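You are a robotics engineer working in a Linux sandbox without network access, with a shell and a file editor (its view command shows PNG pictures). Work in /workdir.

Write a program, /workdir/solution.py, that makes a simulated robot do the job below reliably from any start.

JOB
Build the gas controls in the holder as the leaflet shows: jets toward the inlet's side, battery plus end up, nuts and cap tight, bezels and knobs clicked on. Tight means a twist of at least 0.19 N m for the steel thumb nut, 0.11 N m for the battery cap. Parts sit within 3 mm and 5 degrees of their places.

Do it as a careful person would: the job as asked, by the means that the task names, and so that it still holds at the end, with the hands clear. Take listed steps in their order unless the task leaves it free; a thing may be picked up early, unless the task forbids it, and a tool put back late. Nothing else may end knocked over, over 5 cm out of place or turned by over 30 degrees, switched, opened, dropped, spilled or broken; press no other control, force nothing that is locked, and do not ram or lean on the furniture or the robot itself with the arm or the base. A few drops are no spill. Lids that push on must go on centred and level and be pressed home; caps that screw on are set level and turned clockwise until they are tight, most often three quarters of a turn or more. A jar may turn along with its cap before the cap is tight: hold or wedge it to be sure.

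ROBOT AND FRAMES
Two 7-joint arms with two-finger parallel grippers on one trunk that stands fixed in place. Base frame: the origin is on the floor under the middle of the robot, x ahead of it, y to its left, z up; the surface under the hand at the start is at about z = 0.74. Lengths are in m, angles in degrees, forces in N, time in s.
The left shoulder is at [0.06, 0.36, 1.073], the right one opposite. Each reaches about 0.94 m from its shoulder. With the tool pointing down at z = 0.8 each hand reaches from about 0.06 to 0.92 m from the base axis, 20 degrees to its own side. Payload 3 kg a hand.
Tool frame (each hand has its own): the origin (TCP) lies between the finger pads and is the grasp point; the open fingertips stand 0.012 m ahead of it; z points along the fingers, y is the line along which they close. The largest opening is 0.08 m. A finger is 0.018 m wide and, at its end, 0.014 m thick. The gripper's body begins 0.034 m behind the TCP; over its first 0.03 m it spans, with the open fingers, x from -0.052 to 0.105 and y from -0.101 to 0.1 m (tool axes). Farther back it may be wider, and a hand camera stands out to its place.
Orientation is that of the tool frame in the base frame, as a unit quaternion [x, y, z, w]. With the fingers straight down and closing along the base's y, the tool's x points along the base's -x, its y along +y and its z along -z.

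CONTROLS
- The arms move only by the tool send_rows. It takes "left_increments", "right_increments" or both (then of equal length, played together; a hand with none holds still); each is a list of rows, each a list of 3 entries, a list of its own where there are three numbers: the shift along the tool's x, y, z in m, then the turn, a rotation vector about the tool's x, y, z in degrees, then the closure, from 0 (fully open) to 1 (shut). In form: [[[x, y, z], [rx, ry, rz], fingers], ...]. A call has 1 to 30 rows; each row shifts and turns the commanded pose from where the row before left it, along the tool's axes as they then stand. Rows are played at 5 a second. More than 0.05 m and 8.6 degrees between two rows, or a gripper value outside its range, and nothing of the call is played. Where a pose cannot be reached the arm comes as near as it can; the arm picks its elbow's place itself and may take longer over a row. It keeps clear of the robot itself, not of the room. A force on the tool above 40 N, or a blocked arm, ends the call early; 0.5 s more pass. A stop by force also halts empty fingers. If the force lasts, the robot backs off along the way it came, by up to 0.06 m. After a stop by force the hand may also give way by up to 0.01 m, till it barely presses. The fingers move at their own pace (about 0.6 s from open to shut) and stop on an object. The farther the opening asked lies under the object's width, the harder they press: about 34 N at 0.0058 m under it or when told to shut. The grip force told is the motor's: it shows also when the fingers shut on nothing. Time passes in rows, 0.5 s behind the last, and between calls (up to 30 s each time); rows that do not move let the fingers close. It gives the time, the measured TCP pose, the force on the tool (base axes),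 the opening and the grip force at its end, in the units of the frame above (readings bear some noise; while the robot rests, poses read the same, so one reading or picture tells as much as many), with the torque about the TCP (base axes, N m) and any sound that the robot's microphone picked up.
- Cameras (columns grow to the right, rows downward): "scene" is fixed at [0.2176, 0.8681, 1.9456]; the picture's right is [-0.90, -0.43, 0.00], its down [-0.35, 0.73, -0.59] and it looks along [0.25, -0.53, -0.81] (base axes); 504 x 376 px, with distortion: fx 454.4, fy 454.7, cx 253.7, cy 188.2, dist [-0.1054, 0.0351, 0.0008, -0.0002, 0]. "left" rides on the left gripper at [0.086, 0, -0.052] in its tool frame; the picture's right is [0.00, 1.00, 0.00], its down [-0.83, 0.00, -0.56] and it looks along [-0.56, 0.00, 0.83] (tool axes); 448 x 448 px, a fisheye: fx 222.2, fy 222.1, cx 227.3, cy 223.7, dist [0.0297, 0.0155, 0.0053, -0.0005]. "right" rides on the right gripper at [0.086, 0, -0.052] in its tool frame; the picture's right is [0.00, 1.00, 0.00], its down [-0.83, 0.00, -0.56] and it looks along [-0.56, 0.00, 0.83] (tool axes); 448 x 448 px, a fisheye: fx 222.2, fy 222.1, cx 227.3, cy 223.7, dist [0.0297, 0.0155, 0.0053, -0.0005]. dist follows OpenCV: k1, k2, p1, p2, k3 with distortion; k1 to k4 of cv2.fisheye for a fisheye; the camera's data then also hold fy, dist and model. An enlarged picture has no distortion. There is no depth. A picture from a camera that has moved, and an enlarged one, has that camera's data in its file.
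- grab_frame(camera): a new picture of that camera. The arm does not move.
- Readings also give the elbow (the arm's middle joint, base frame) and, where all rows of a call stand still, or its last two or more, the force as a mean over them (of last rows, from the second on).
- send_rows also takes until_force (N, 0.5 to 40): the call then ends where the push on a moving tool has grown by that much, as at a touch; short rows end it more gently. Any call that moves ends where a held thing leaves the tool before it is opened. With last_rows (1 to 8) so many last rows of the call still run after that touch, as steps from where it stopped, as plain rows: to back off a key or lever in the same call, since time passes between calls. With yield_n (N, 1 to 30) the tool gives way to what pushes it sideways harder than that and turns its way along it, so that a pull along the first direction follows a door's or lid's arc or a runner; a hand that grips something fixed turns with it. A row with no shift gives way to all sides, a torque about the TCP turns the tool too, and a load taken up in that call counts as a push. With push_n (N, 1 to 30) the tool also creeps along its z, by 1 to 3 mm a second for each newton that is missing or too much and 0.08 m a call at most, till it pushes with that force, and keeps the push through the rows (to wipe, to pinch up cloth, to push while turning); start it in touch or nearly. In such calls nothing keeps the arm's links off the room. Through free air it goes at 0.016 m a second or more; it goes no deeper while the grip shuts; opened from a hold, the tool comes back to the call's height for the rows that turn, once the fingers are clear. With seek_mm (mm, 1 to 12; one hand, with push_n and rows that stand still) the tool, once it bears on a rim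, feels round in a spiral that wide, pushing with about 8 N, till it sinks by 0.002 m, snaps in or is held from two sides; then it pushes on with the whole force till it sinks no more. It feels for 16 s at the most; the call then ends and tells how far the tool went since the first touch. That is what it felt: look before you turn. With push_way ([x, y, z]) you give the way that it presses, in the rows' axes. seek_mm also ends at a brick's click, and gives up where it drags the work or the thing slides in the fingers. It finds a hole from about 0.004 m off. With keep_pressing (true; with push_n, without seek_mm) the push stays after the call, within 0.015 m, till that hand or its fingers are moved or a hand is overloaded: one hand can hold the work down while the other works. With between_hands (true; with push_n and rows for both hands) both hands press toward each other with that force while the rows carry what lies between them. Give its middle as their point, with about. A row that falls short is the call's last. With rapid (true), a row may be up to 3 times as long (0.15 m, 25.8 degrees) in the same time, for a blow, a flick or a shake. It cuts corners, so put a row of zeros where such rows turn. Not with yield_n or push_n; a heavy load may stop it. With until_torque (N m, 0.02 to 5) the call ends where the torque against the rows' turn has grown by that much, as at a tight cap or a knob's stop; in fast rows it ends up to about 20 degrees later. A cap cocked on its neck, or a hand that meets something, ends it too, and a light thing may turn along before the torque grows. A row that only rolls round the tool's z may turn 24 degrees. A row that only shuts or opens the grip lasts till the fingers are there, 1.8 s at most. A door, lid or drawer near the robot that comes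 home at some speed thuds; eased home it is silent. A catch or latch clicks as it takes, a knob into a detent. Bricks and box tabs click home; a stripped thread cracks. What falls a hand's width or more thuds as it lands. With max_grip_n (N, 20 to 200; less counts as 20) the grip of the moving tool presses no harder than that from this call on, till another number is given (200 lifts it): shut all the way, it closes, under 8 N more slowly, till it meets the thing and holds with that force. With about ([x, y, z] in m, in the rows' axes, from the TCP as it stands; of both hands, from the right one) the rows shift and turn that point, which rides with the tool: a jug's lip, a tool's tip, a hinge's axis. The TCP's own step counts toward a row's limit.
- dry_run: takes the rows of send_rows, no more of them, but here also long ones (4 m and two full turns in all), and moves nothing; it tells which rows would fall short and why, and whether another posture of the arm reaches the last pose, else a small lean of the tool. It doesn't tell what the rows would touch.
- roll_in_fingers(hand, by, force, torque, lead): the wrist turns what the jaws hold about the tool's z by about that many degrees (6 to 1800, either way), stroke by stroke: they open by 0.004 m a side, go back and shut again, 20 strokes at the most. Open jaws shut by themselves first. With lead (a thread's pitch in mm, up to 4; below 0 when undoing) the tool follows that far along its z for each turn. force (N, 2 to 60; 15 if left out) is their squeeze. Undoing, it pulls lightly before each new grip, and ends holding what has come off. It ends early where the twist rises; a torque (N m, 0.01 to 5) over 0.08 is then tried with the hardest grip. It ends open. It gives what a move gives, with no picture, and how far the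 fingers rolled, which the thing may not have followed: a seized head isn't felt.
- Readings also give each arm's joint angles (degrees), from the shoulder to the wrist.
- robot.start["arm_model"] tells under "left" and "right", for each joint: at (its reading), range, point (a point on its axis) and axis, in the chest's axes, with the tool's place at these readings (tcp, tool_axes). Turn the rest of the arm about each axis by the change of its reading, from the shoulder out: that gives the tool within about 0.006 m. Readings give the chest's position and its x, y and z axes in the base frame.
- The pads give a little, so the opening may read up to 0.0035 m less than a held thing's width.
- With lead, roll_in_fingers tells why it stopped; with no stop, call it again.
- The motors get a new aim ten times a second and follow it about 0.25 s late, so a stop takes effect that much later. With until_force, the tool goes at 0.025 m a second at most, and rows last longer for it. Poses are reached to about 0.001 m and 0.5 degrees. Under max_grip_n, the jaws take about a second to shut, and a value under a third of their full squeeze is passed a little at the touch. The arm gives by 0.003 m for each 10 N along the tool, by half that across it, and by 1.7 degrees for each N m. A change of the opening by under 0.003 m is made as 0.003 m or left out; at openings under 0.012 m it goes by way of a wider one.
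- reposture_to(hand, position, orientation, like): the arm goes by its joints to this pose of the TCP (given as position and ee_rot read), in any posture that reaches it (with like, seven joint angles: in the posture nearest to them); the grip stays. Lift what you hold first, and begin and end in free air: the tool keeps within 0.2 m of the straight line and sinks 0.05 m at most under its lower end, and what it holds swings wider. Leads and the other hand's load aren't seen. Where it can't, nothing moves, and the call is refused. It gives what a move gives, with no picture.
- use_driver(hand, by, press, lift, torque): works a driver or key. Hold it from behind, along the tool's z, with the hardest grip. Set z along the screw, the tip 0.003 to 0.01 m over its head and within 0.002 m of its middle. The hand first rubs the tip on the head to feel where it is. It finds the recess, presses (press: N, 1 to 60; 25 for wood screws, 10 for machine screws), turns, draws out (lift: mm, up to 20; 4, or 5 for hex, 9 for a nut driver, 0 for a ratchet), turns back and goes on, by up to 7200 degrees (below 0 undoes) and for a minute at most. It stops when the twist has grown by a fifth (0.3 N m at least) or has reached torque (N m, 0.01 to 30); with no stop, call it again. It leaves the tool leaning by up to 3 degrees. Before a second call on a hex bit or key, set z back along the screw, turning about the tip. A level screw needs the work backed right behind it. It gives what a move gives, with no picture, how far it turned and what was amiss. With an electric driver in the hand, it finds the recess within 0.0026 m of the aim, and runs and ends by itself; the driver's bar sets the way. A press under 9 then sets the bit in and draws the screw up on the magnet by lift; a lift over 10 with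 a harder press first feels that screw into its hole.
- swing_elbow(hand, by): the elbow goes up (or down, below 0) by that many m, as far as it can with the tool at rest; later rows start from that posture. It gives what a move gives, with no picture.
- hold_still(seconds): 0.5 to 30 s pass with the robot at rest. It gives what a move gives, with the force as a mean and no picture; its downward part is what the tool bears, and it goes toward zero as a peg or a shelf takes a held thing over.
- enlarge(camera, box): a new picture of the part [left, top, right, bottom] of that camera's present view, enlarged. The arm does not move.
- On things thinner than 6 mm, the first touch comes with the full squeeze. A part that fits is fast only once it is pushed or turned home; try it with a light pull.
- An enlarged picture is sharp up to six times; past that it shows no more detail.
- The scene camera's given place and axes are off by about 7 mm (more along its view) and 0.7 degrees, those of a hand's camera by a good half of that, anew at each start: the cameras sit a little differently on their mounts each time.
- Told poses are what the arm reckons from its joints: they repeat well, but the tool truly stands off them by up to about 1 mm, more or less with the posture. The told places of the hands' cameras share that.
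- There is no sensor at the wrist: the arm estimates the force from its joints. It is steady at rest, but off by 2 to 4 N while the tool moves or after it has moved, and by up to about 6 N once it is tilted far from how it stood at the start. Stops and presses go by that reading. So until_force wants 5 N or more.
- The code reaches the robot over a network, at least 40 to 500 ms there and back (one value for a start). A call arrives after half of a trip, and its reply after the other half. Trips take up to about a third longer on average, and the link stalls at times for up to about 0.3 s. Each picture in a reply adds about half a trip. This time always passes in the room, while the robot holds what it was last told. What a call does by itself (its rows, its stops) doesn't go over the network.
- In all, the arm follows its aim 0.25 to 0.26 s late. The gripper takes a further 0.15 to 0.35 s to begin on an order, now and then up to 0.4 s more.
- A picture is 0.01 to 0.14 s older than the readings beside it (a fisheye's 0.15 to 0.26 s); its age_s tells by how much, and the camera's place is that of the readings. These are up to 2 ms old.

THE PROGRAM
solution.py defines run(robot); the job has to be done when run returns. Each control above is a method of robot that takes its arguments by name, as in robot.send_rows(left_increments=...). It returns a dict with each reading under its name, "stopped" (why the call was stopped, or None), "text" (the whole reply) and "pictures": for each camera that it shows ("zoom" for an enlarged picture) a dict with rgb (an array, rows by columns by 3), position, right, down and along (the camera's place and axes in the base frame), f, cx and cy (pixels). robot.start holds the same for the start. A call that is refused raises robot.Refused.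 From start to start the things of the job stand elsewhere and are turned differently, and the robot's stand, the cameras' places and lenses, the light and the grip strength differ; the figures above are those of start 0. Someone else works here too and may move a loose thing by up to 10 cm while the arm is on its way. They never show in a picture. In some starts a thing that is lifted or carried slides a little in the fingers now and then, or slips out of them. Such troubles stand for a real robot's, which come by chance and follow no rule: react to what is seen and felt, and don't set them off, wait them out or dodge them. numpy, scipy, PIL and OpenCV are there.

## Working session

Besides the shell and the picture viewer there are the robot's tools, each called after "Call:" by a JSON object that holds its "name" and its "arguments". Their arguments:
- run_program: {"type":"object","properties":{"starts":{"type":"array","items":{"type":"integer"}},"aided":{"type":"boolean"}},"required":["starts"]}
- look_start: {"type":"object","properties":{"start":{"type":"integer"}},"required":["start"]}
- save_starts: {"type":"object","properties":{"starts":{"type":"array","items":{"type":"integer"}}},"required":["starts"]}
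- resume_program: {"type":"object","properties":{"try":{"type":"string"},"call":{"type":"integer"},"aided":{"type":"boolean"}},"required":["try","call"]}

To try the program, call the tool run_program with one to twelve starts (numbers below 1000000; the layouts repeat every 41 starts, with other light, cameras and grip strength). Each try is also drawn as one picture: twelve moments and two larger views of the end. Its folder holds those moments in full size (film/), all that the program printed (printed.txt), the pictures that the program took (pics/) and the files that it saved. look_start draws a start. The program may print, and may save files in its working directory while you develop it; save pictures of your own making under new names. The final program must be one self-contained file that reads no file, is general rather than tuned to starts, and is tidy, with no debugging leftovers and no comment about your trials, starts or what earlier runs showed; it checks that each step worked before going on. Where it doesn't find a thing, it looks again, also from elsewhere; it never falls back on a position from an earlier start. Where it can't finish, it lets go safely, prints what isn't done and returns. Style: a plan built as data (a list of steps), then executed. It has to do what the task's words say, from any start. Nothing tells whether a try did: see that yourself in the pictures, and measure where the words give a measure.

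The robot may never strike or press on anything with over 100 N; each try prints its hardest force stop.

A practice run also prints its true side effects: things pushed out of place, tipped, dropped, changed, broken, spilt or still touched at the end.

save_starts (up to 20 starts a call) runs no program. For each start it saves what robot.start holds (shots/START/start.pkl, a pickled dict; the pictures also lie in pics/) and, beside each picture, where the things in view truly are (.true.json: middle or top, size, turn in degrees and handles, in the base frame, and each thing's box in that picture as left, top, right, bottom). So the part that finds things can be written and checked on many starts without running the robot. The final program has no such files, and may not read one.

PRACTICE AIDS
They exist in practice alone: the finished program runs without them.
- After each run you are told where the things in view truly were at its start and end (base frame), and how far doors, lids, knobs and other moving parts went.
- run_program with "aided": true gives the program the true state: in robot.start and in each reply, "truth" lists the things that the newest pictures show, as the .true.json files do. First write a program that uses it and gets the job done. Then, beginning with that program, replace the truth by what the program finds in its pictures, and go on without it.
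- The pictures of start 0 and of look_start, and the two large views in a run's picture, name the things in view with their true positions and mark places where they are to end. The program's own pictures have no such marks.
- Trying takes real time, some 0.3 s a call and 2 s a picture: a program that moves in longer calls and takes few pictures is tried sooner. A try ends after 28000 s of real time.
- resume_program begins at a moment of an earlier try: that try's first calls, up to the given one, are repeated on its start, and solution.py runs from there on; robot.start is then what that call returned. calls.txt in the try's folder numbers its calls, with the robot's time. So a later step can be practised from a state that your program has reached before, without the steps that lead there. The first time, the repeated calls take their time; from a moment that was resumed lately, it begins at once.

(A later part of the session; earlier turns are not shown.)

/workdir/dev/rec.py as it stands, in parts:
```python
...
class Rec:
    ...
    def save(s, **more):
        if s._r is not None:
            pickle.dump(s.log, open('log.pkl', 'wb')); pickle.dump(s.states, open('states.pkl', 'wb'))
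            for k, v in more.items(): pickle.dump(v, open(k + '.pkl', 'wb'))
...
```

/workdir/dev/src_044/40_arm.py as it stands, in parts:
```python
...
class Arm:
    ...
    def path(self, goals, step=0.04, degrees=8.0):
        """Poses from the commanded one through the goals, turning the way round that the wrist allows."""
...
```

View /workdir/dev/end046_0.png

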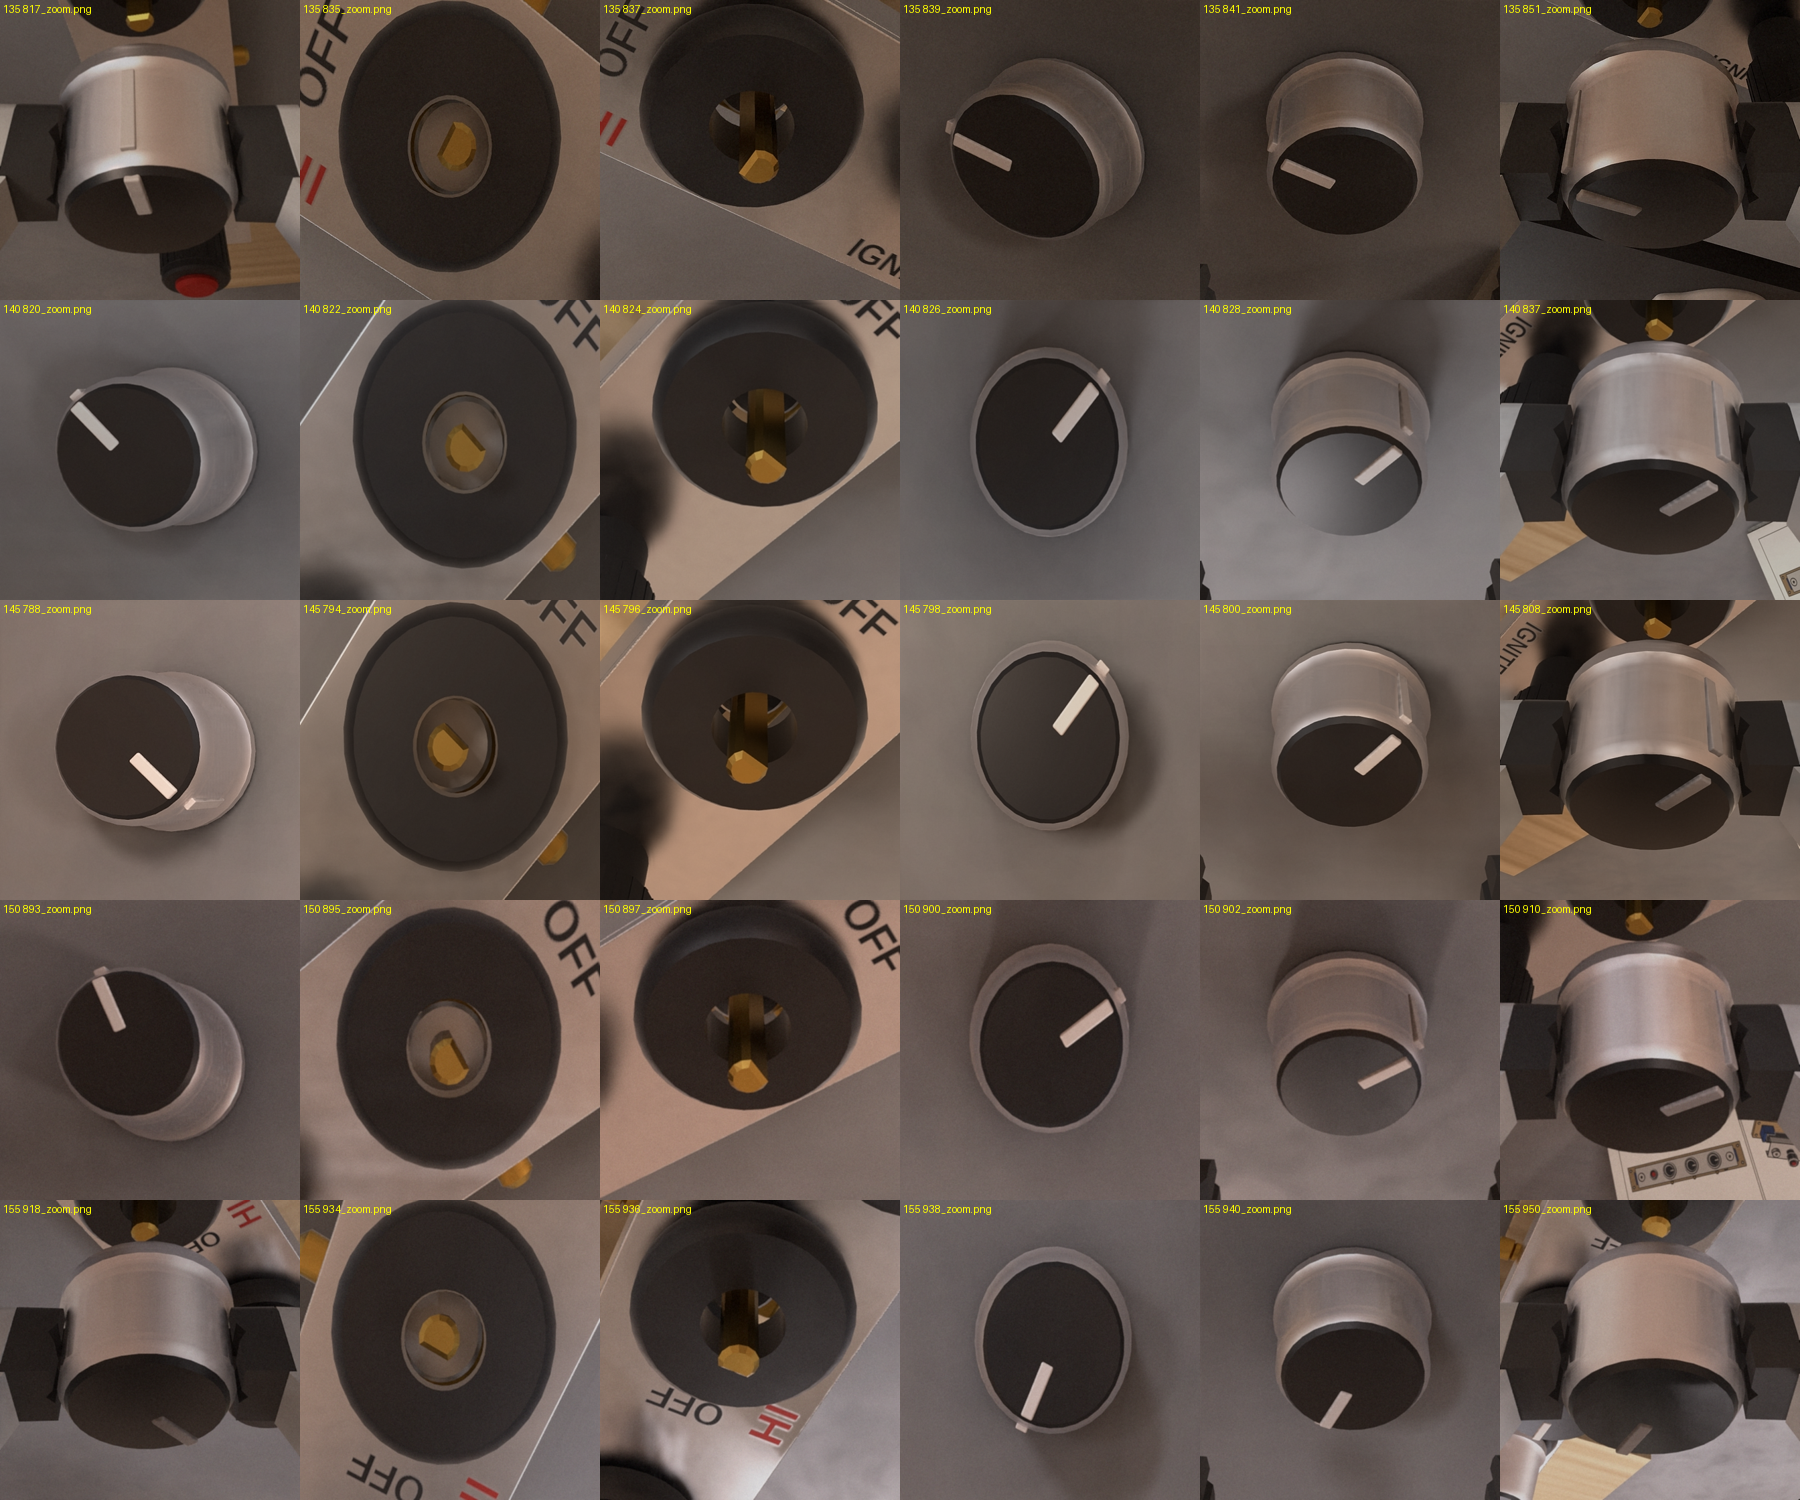

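View /workdir/dev/end046_1.png

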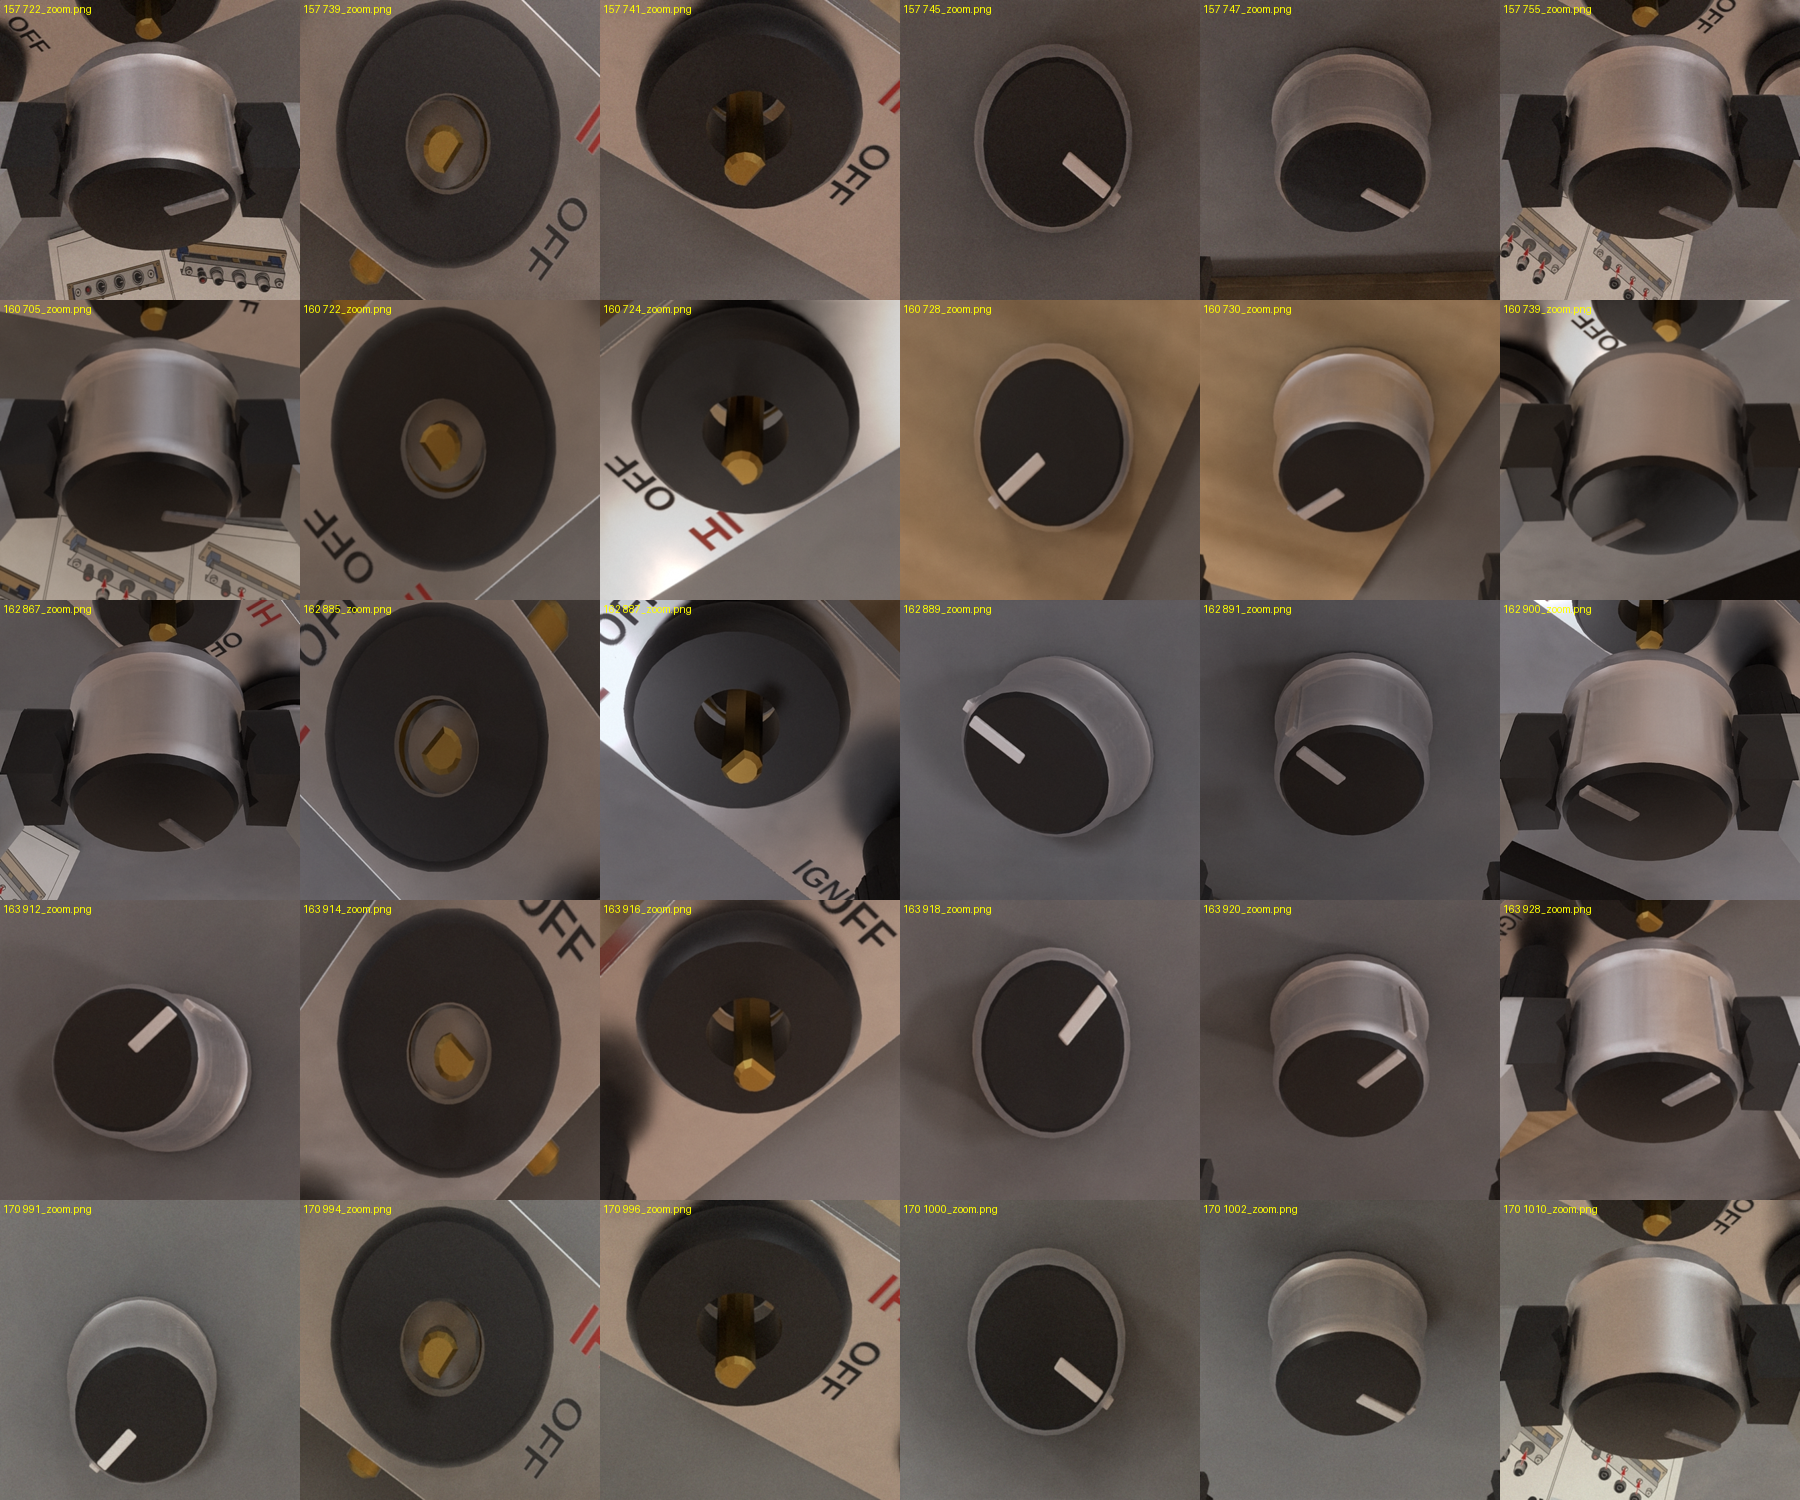

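```bash
cd /workdir && cat > dev/t41.py <<'P'
import glob,os,json
import numpy as np
from PIL import Image, ImageDraw
runs=sorted(glob.glob('runs/046_start*'))
im=Image.new('RGB',(5*400,2*600))
for i,r in enumerate(runs):
    ps=sorted(glob.glob(r+'/film/*.png'))
    for k,p in enumerate(ps[-2:]):
        t=Image.open(p).convert('RGB'); w,h=t.size
        t=t.crop((int(w*.2),int(h*.2),int(w*.8),int(h*.8))).resize((400,300),Image.LANCZOS); ImageDraw.Draw(t).text((3,3),r[-3:]+' '+os.path.basename(p),fill=(255,255,0))
        im.paste(t,((i%5)*400,(i//5)*600+k*300))
im.save('dev/end046_2.png')
r='runs/046_start162'
ps=sorted(glob.glob(r+'/pics/*.png'),key=lambda p:int(os.path.basename(p).split('_')[0]))[-24:]
im=Image.new('RGB',(6*300,4*300))
for j,p in enumerate(ps):
    t=Image.open(p).convert('RGB').resize((300,300)); ImageDraw.Draw(t).text((3,3),os.path.basename(p),fill=(255,255,0)); im.paste(t,((j%6)*300,(j//6)*300))
im.save('dev/end046_3.png')
P
./py dev/t41.py
```

```text
(no output)
```

View /workdir/dev/end046_2.png

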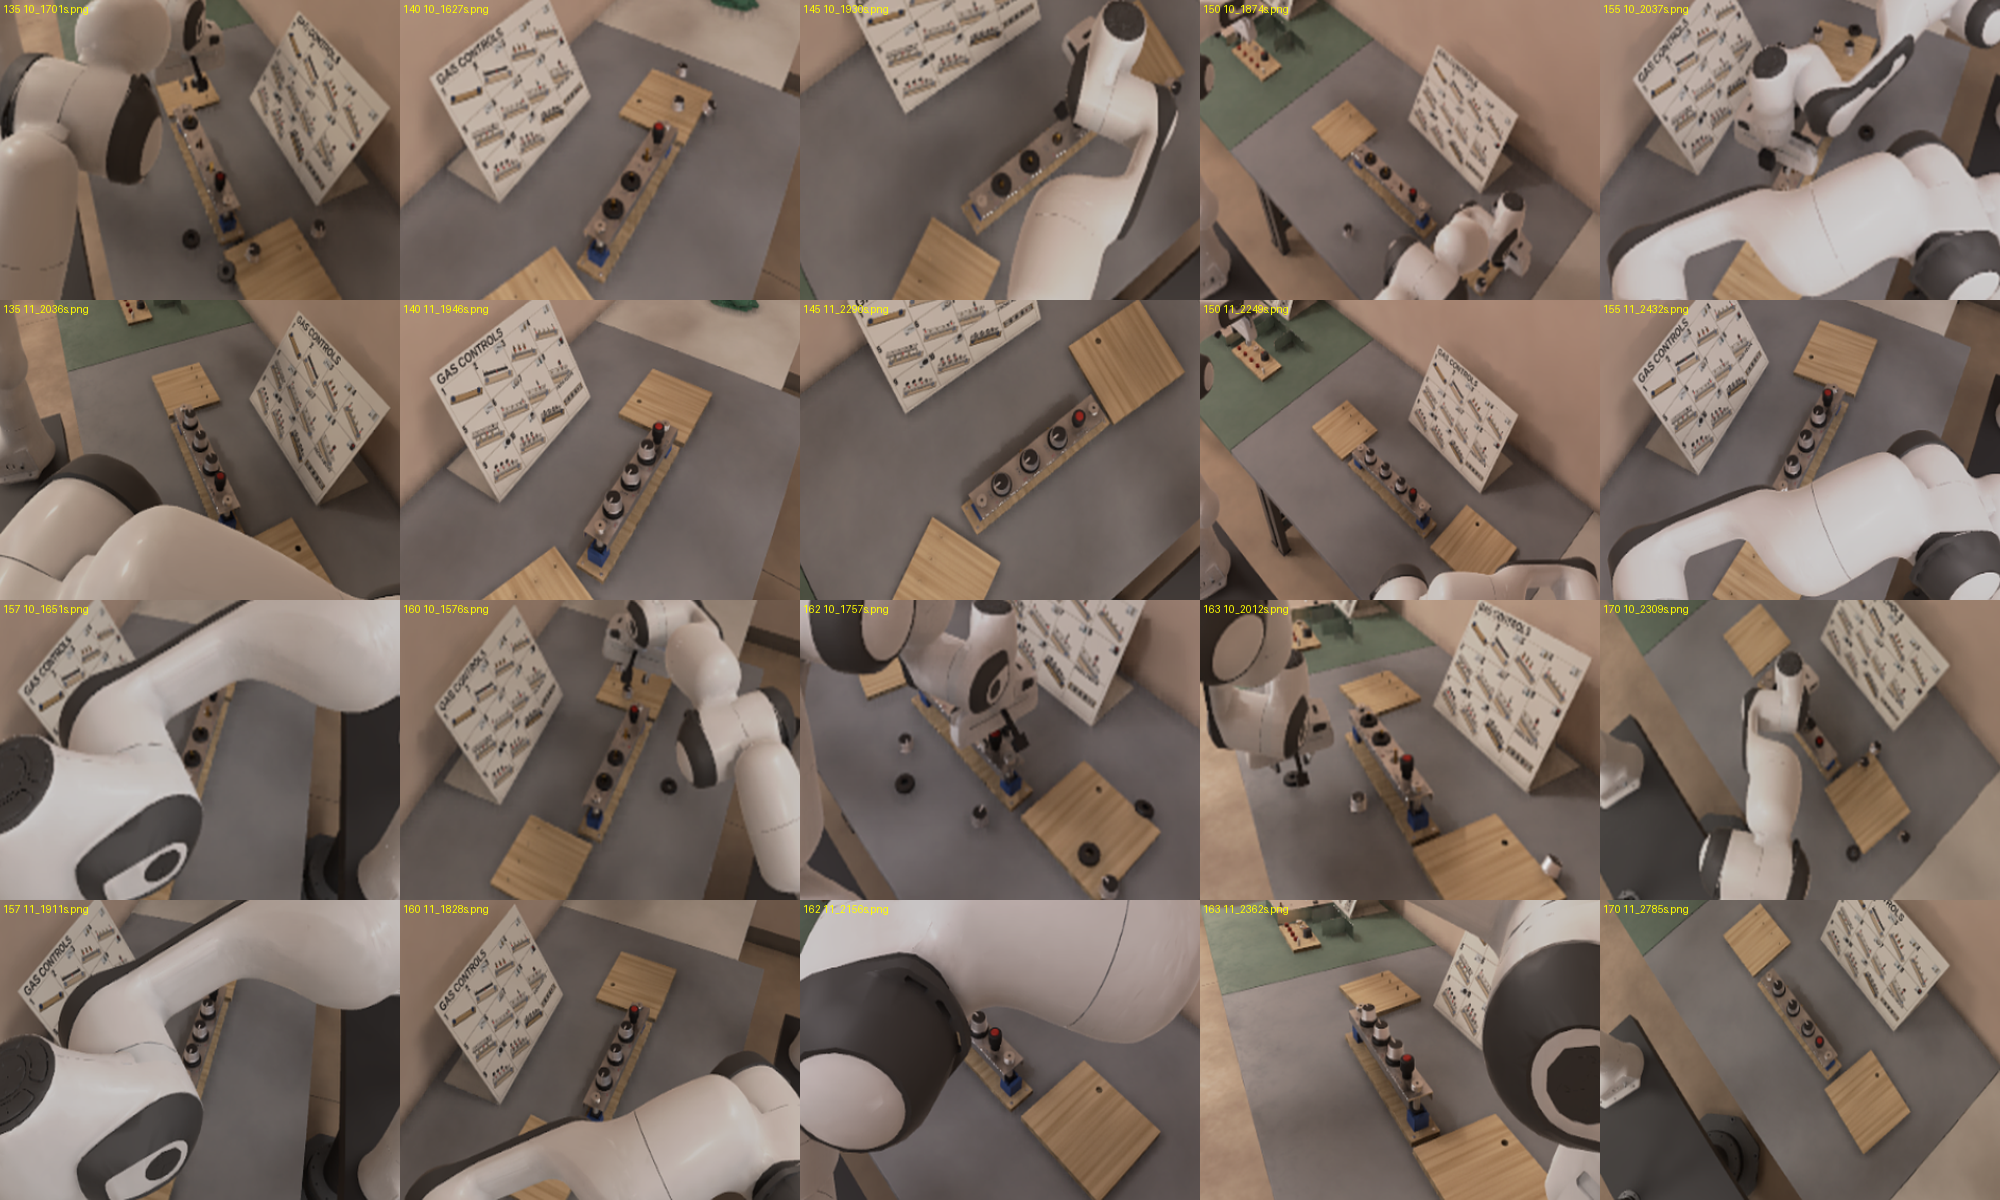

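View /workdir/dev/end046_3.png

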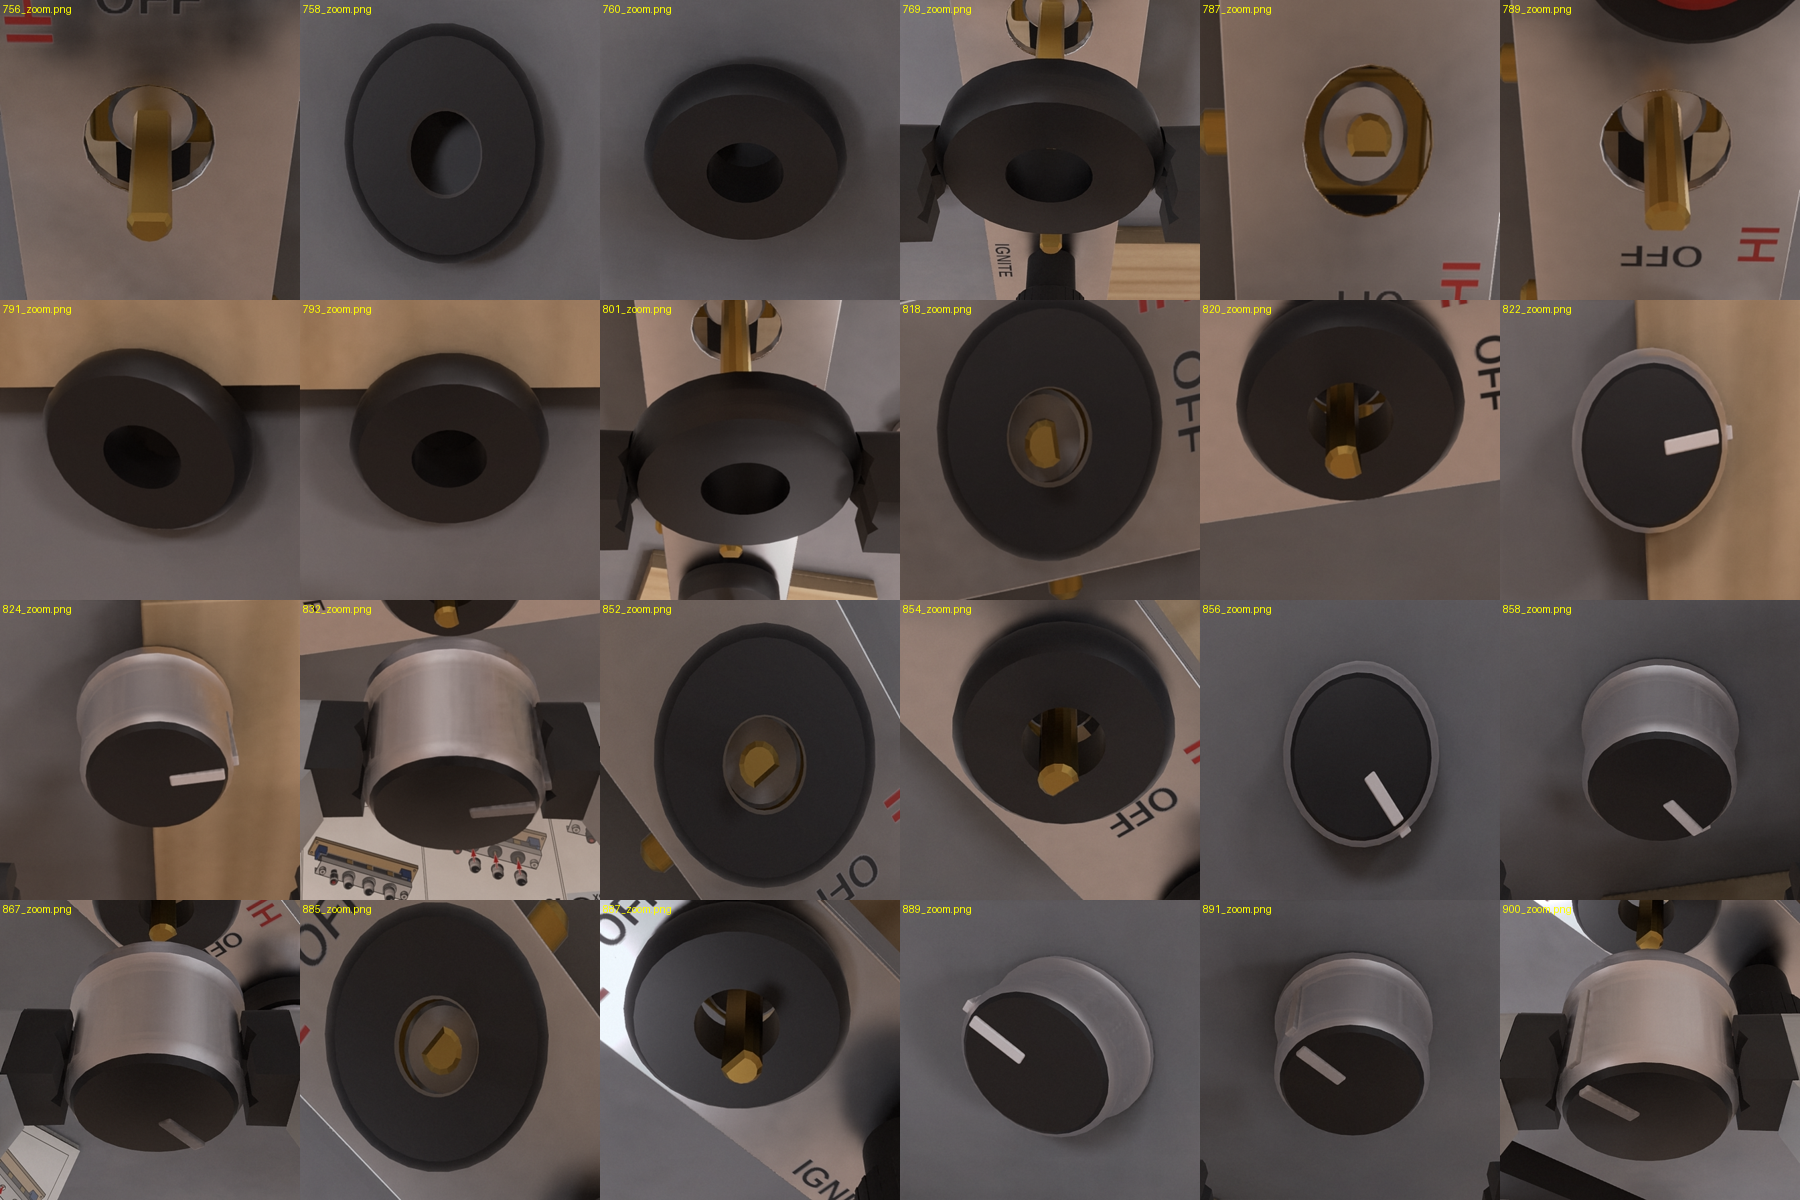

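```bash
cd /workdir && cat > dev/t42.py <<'P'
import glob,os
from PIL import Image, ImageDraw
r='runs/046_start157'
ps=sorted(glob.glob(r+'/pics/*.png'),key=lambda p:int(os.path.basename(p).split('_')[0]))[-36:-6]
im=Image.new('RGB',(6*280,5*280))
for j,p in enumerate(ps):
    t=Image.open(p).convert('RGB').resize((280,280)); ImageDraw.Draw(t).text((3,3),os.path.basename(p),fill=(255,255,0)); im.paste(t,((j%6)*280,(j//6)*280))
im.save('dev/end046_4.png')
P
./py dev/t42.py; cmp solution.py runs/046_start157/solution.py && echo same; grep -nE "open\(|pickle|truth|runs/|start [0-9]" solution.py | head
```

```text
same
```

View /workdir/dev/end046_4.png

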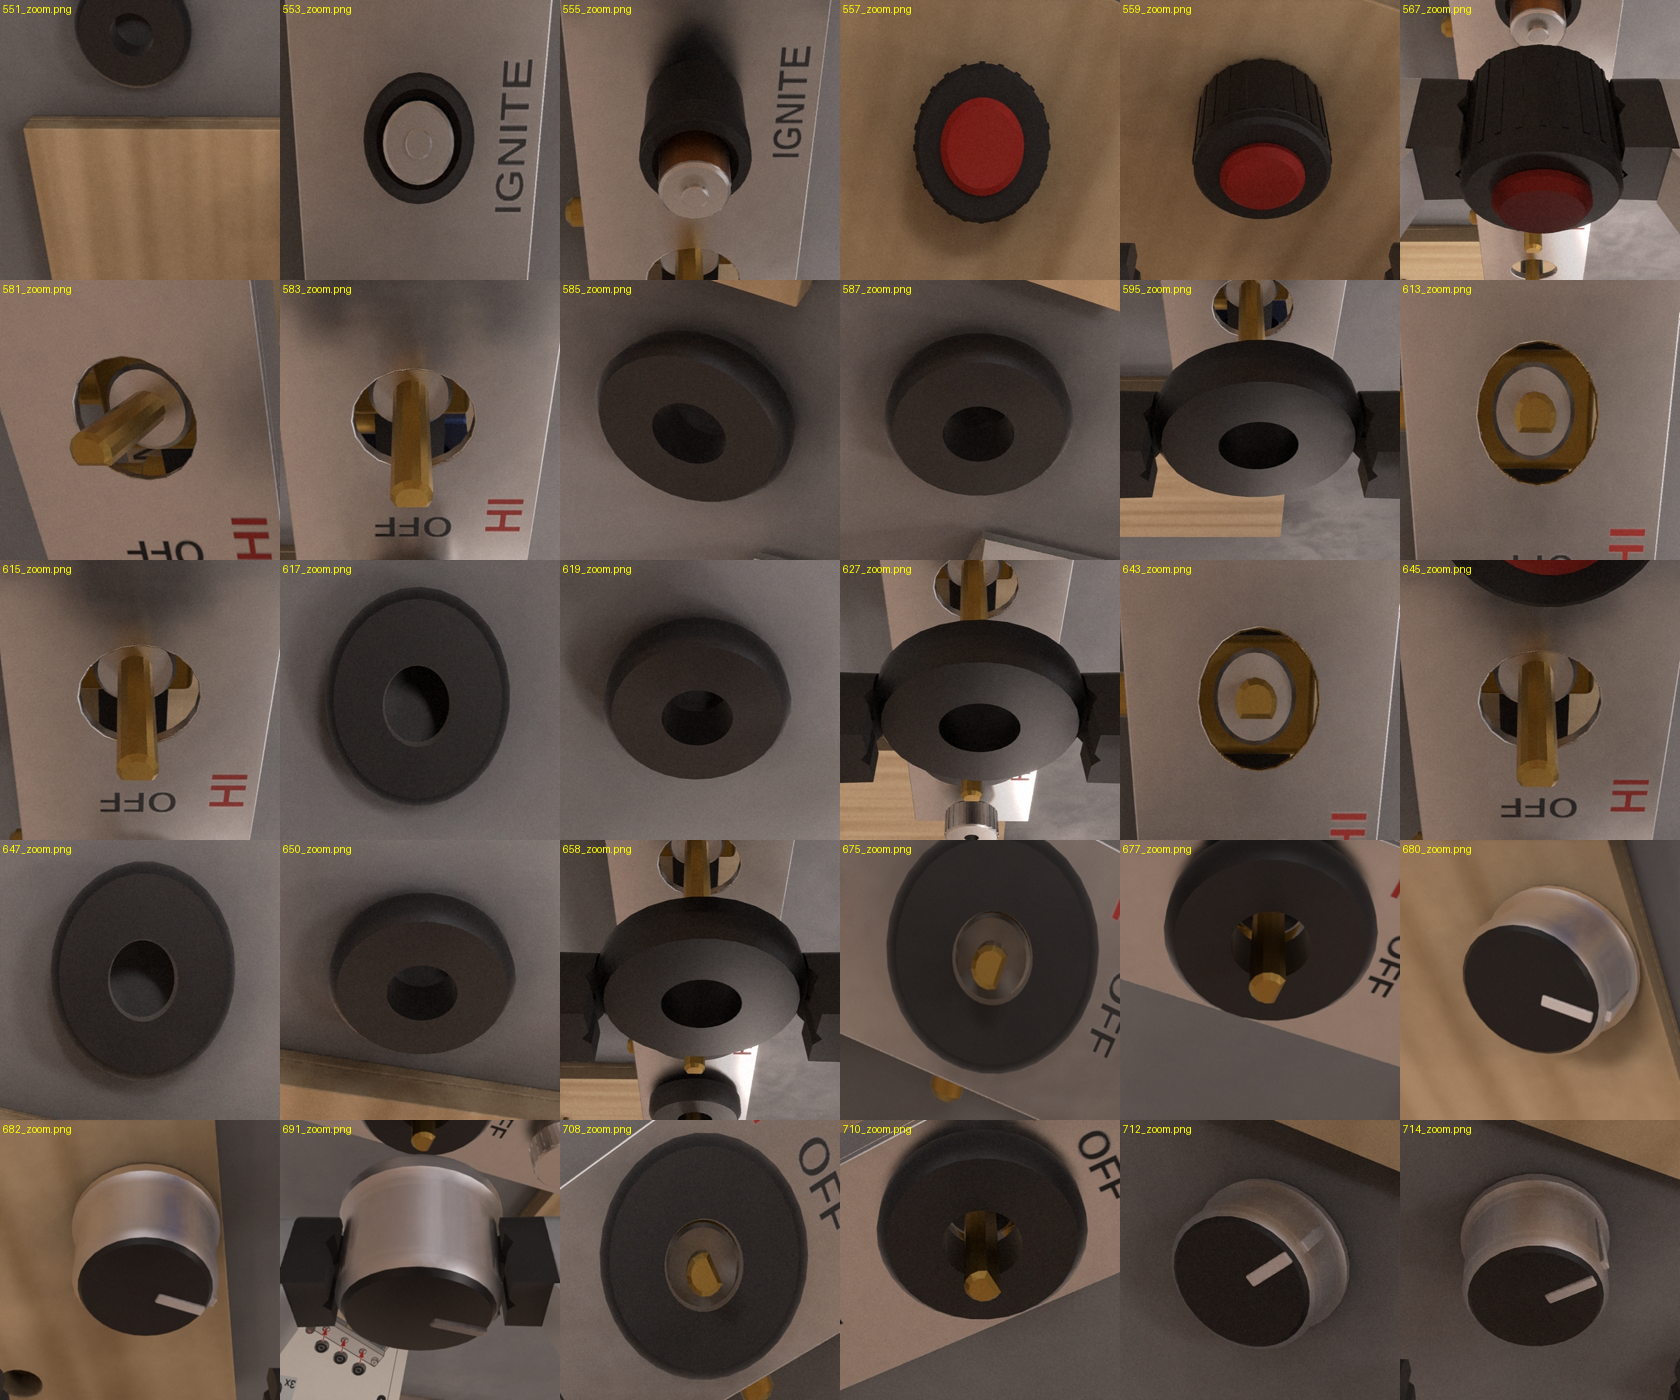

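View /workdir/runs/046_start157/film.png

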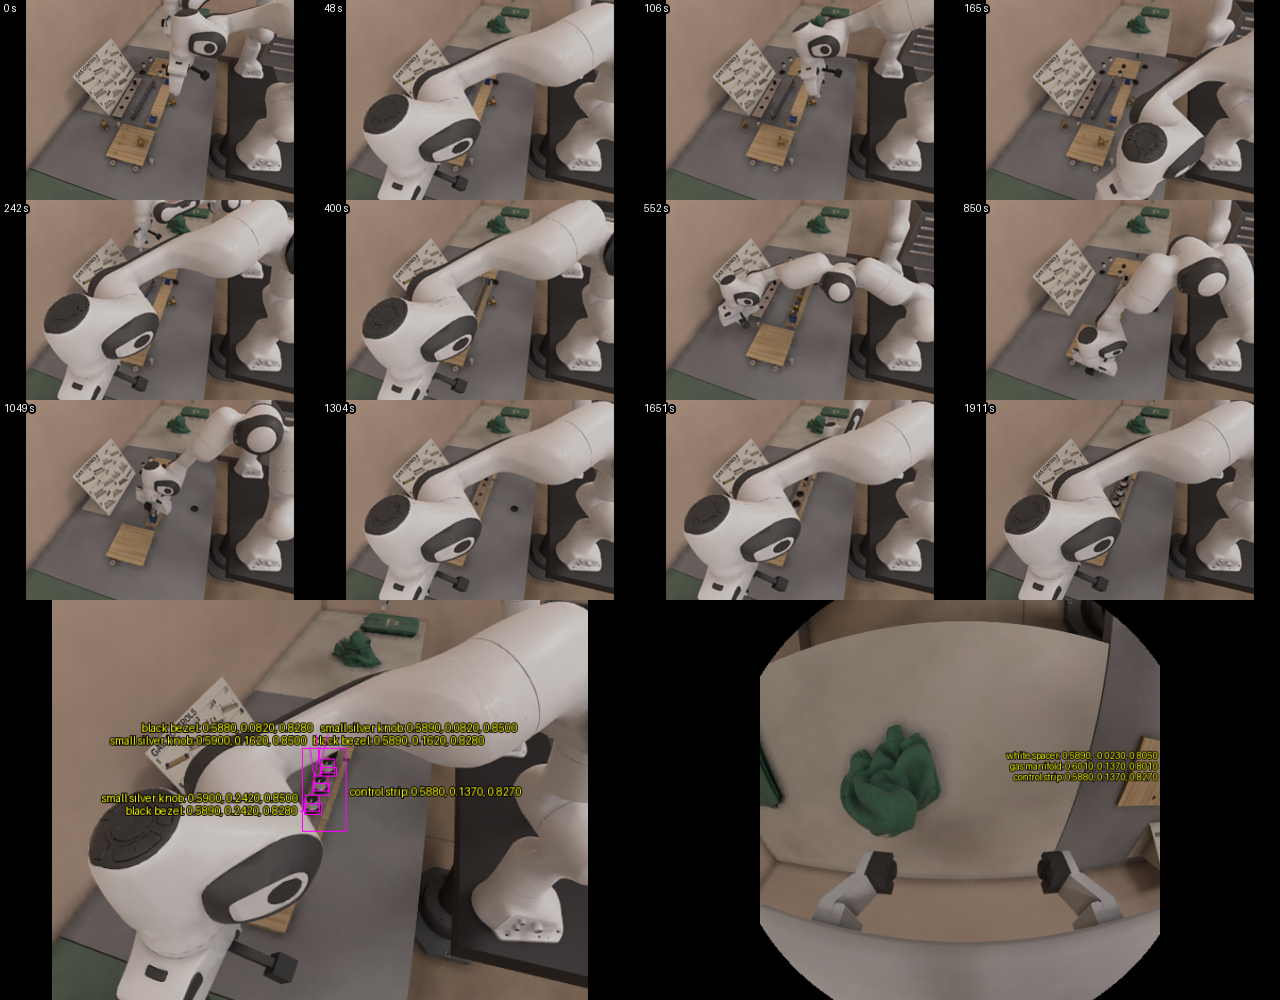

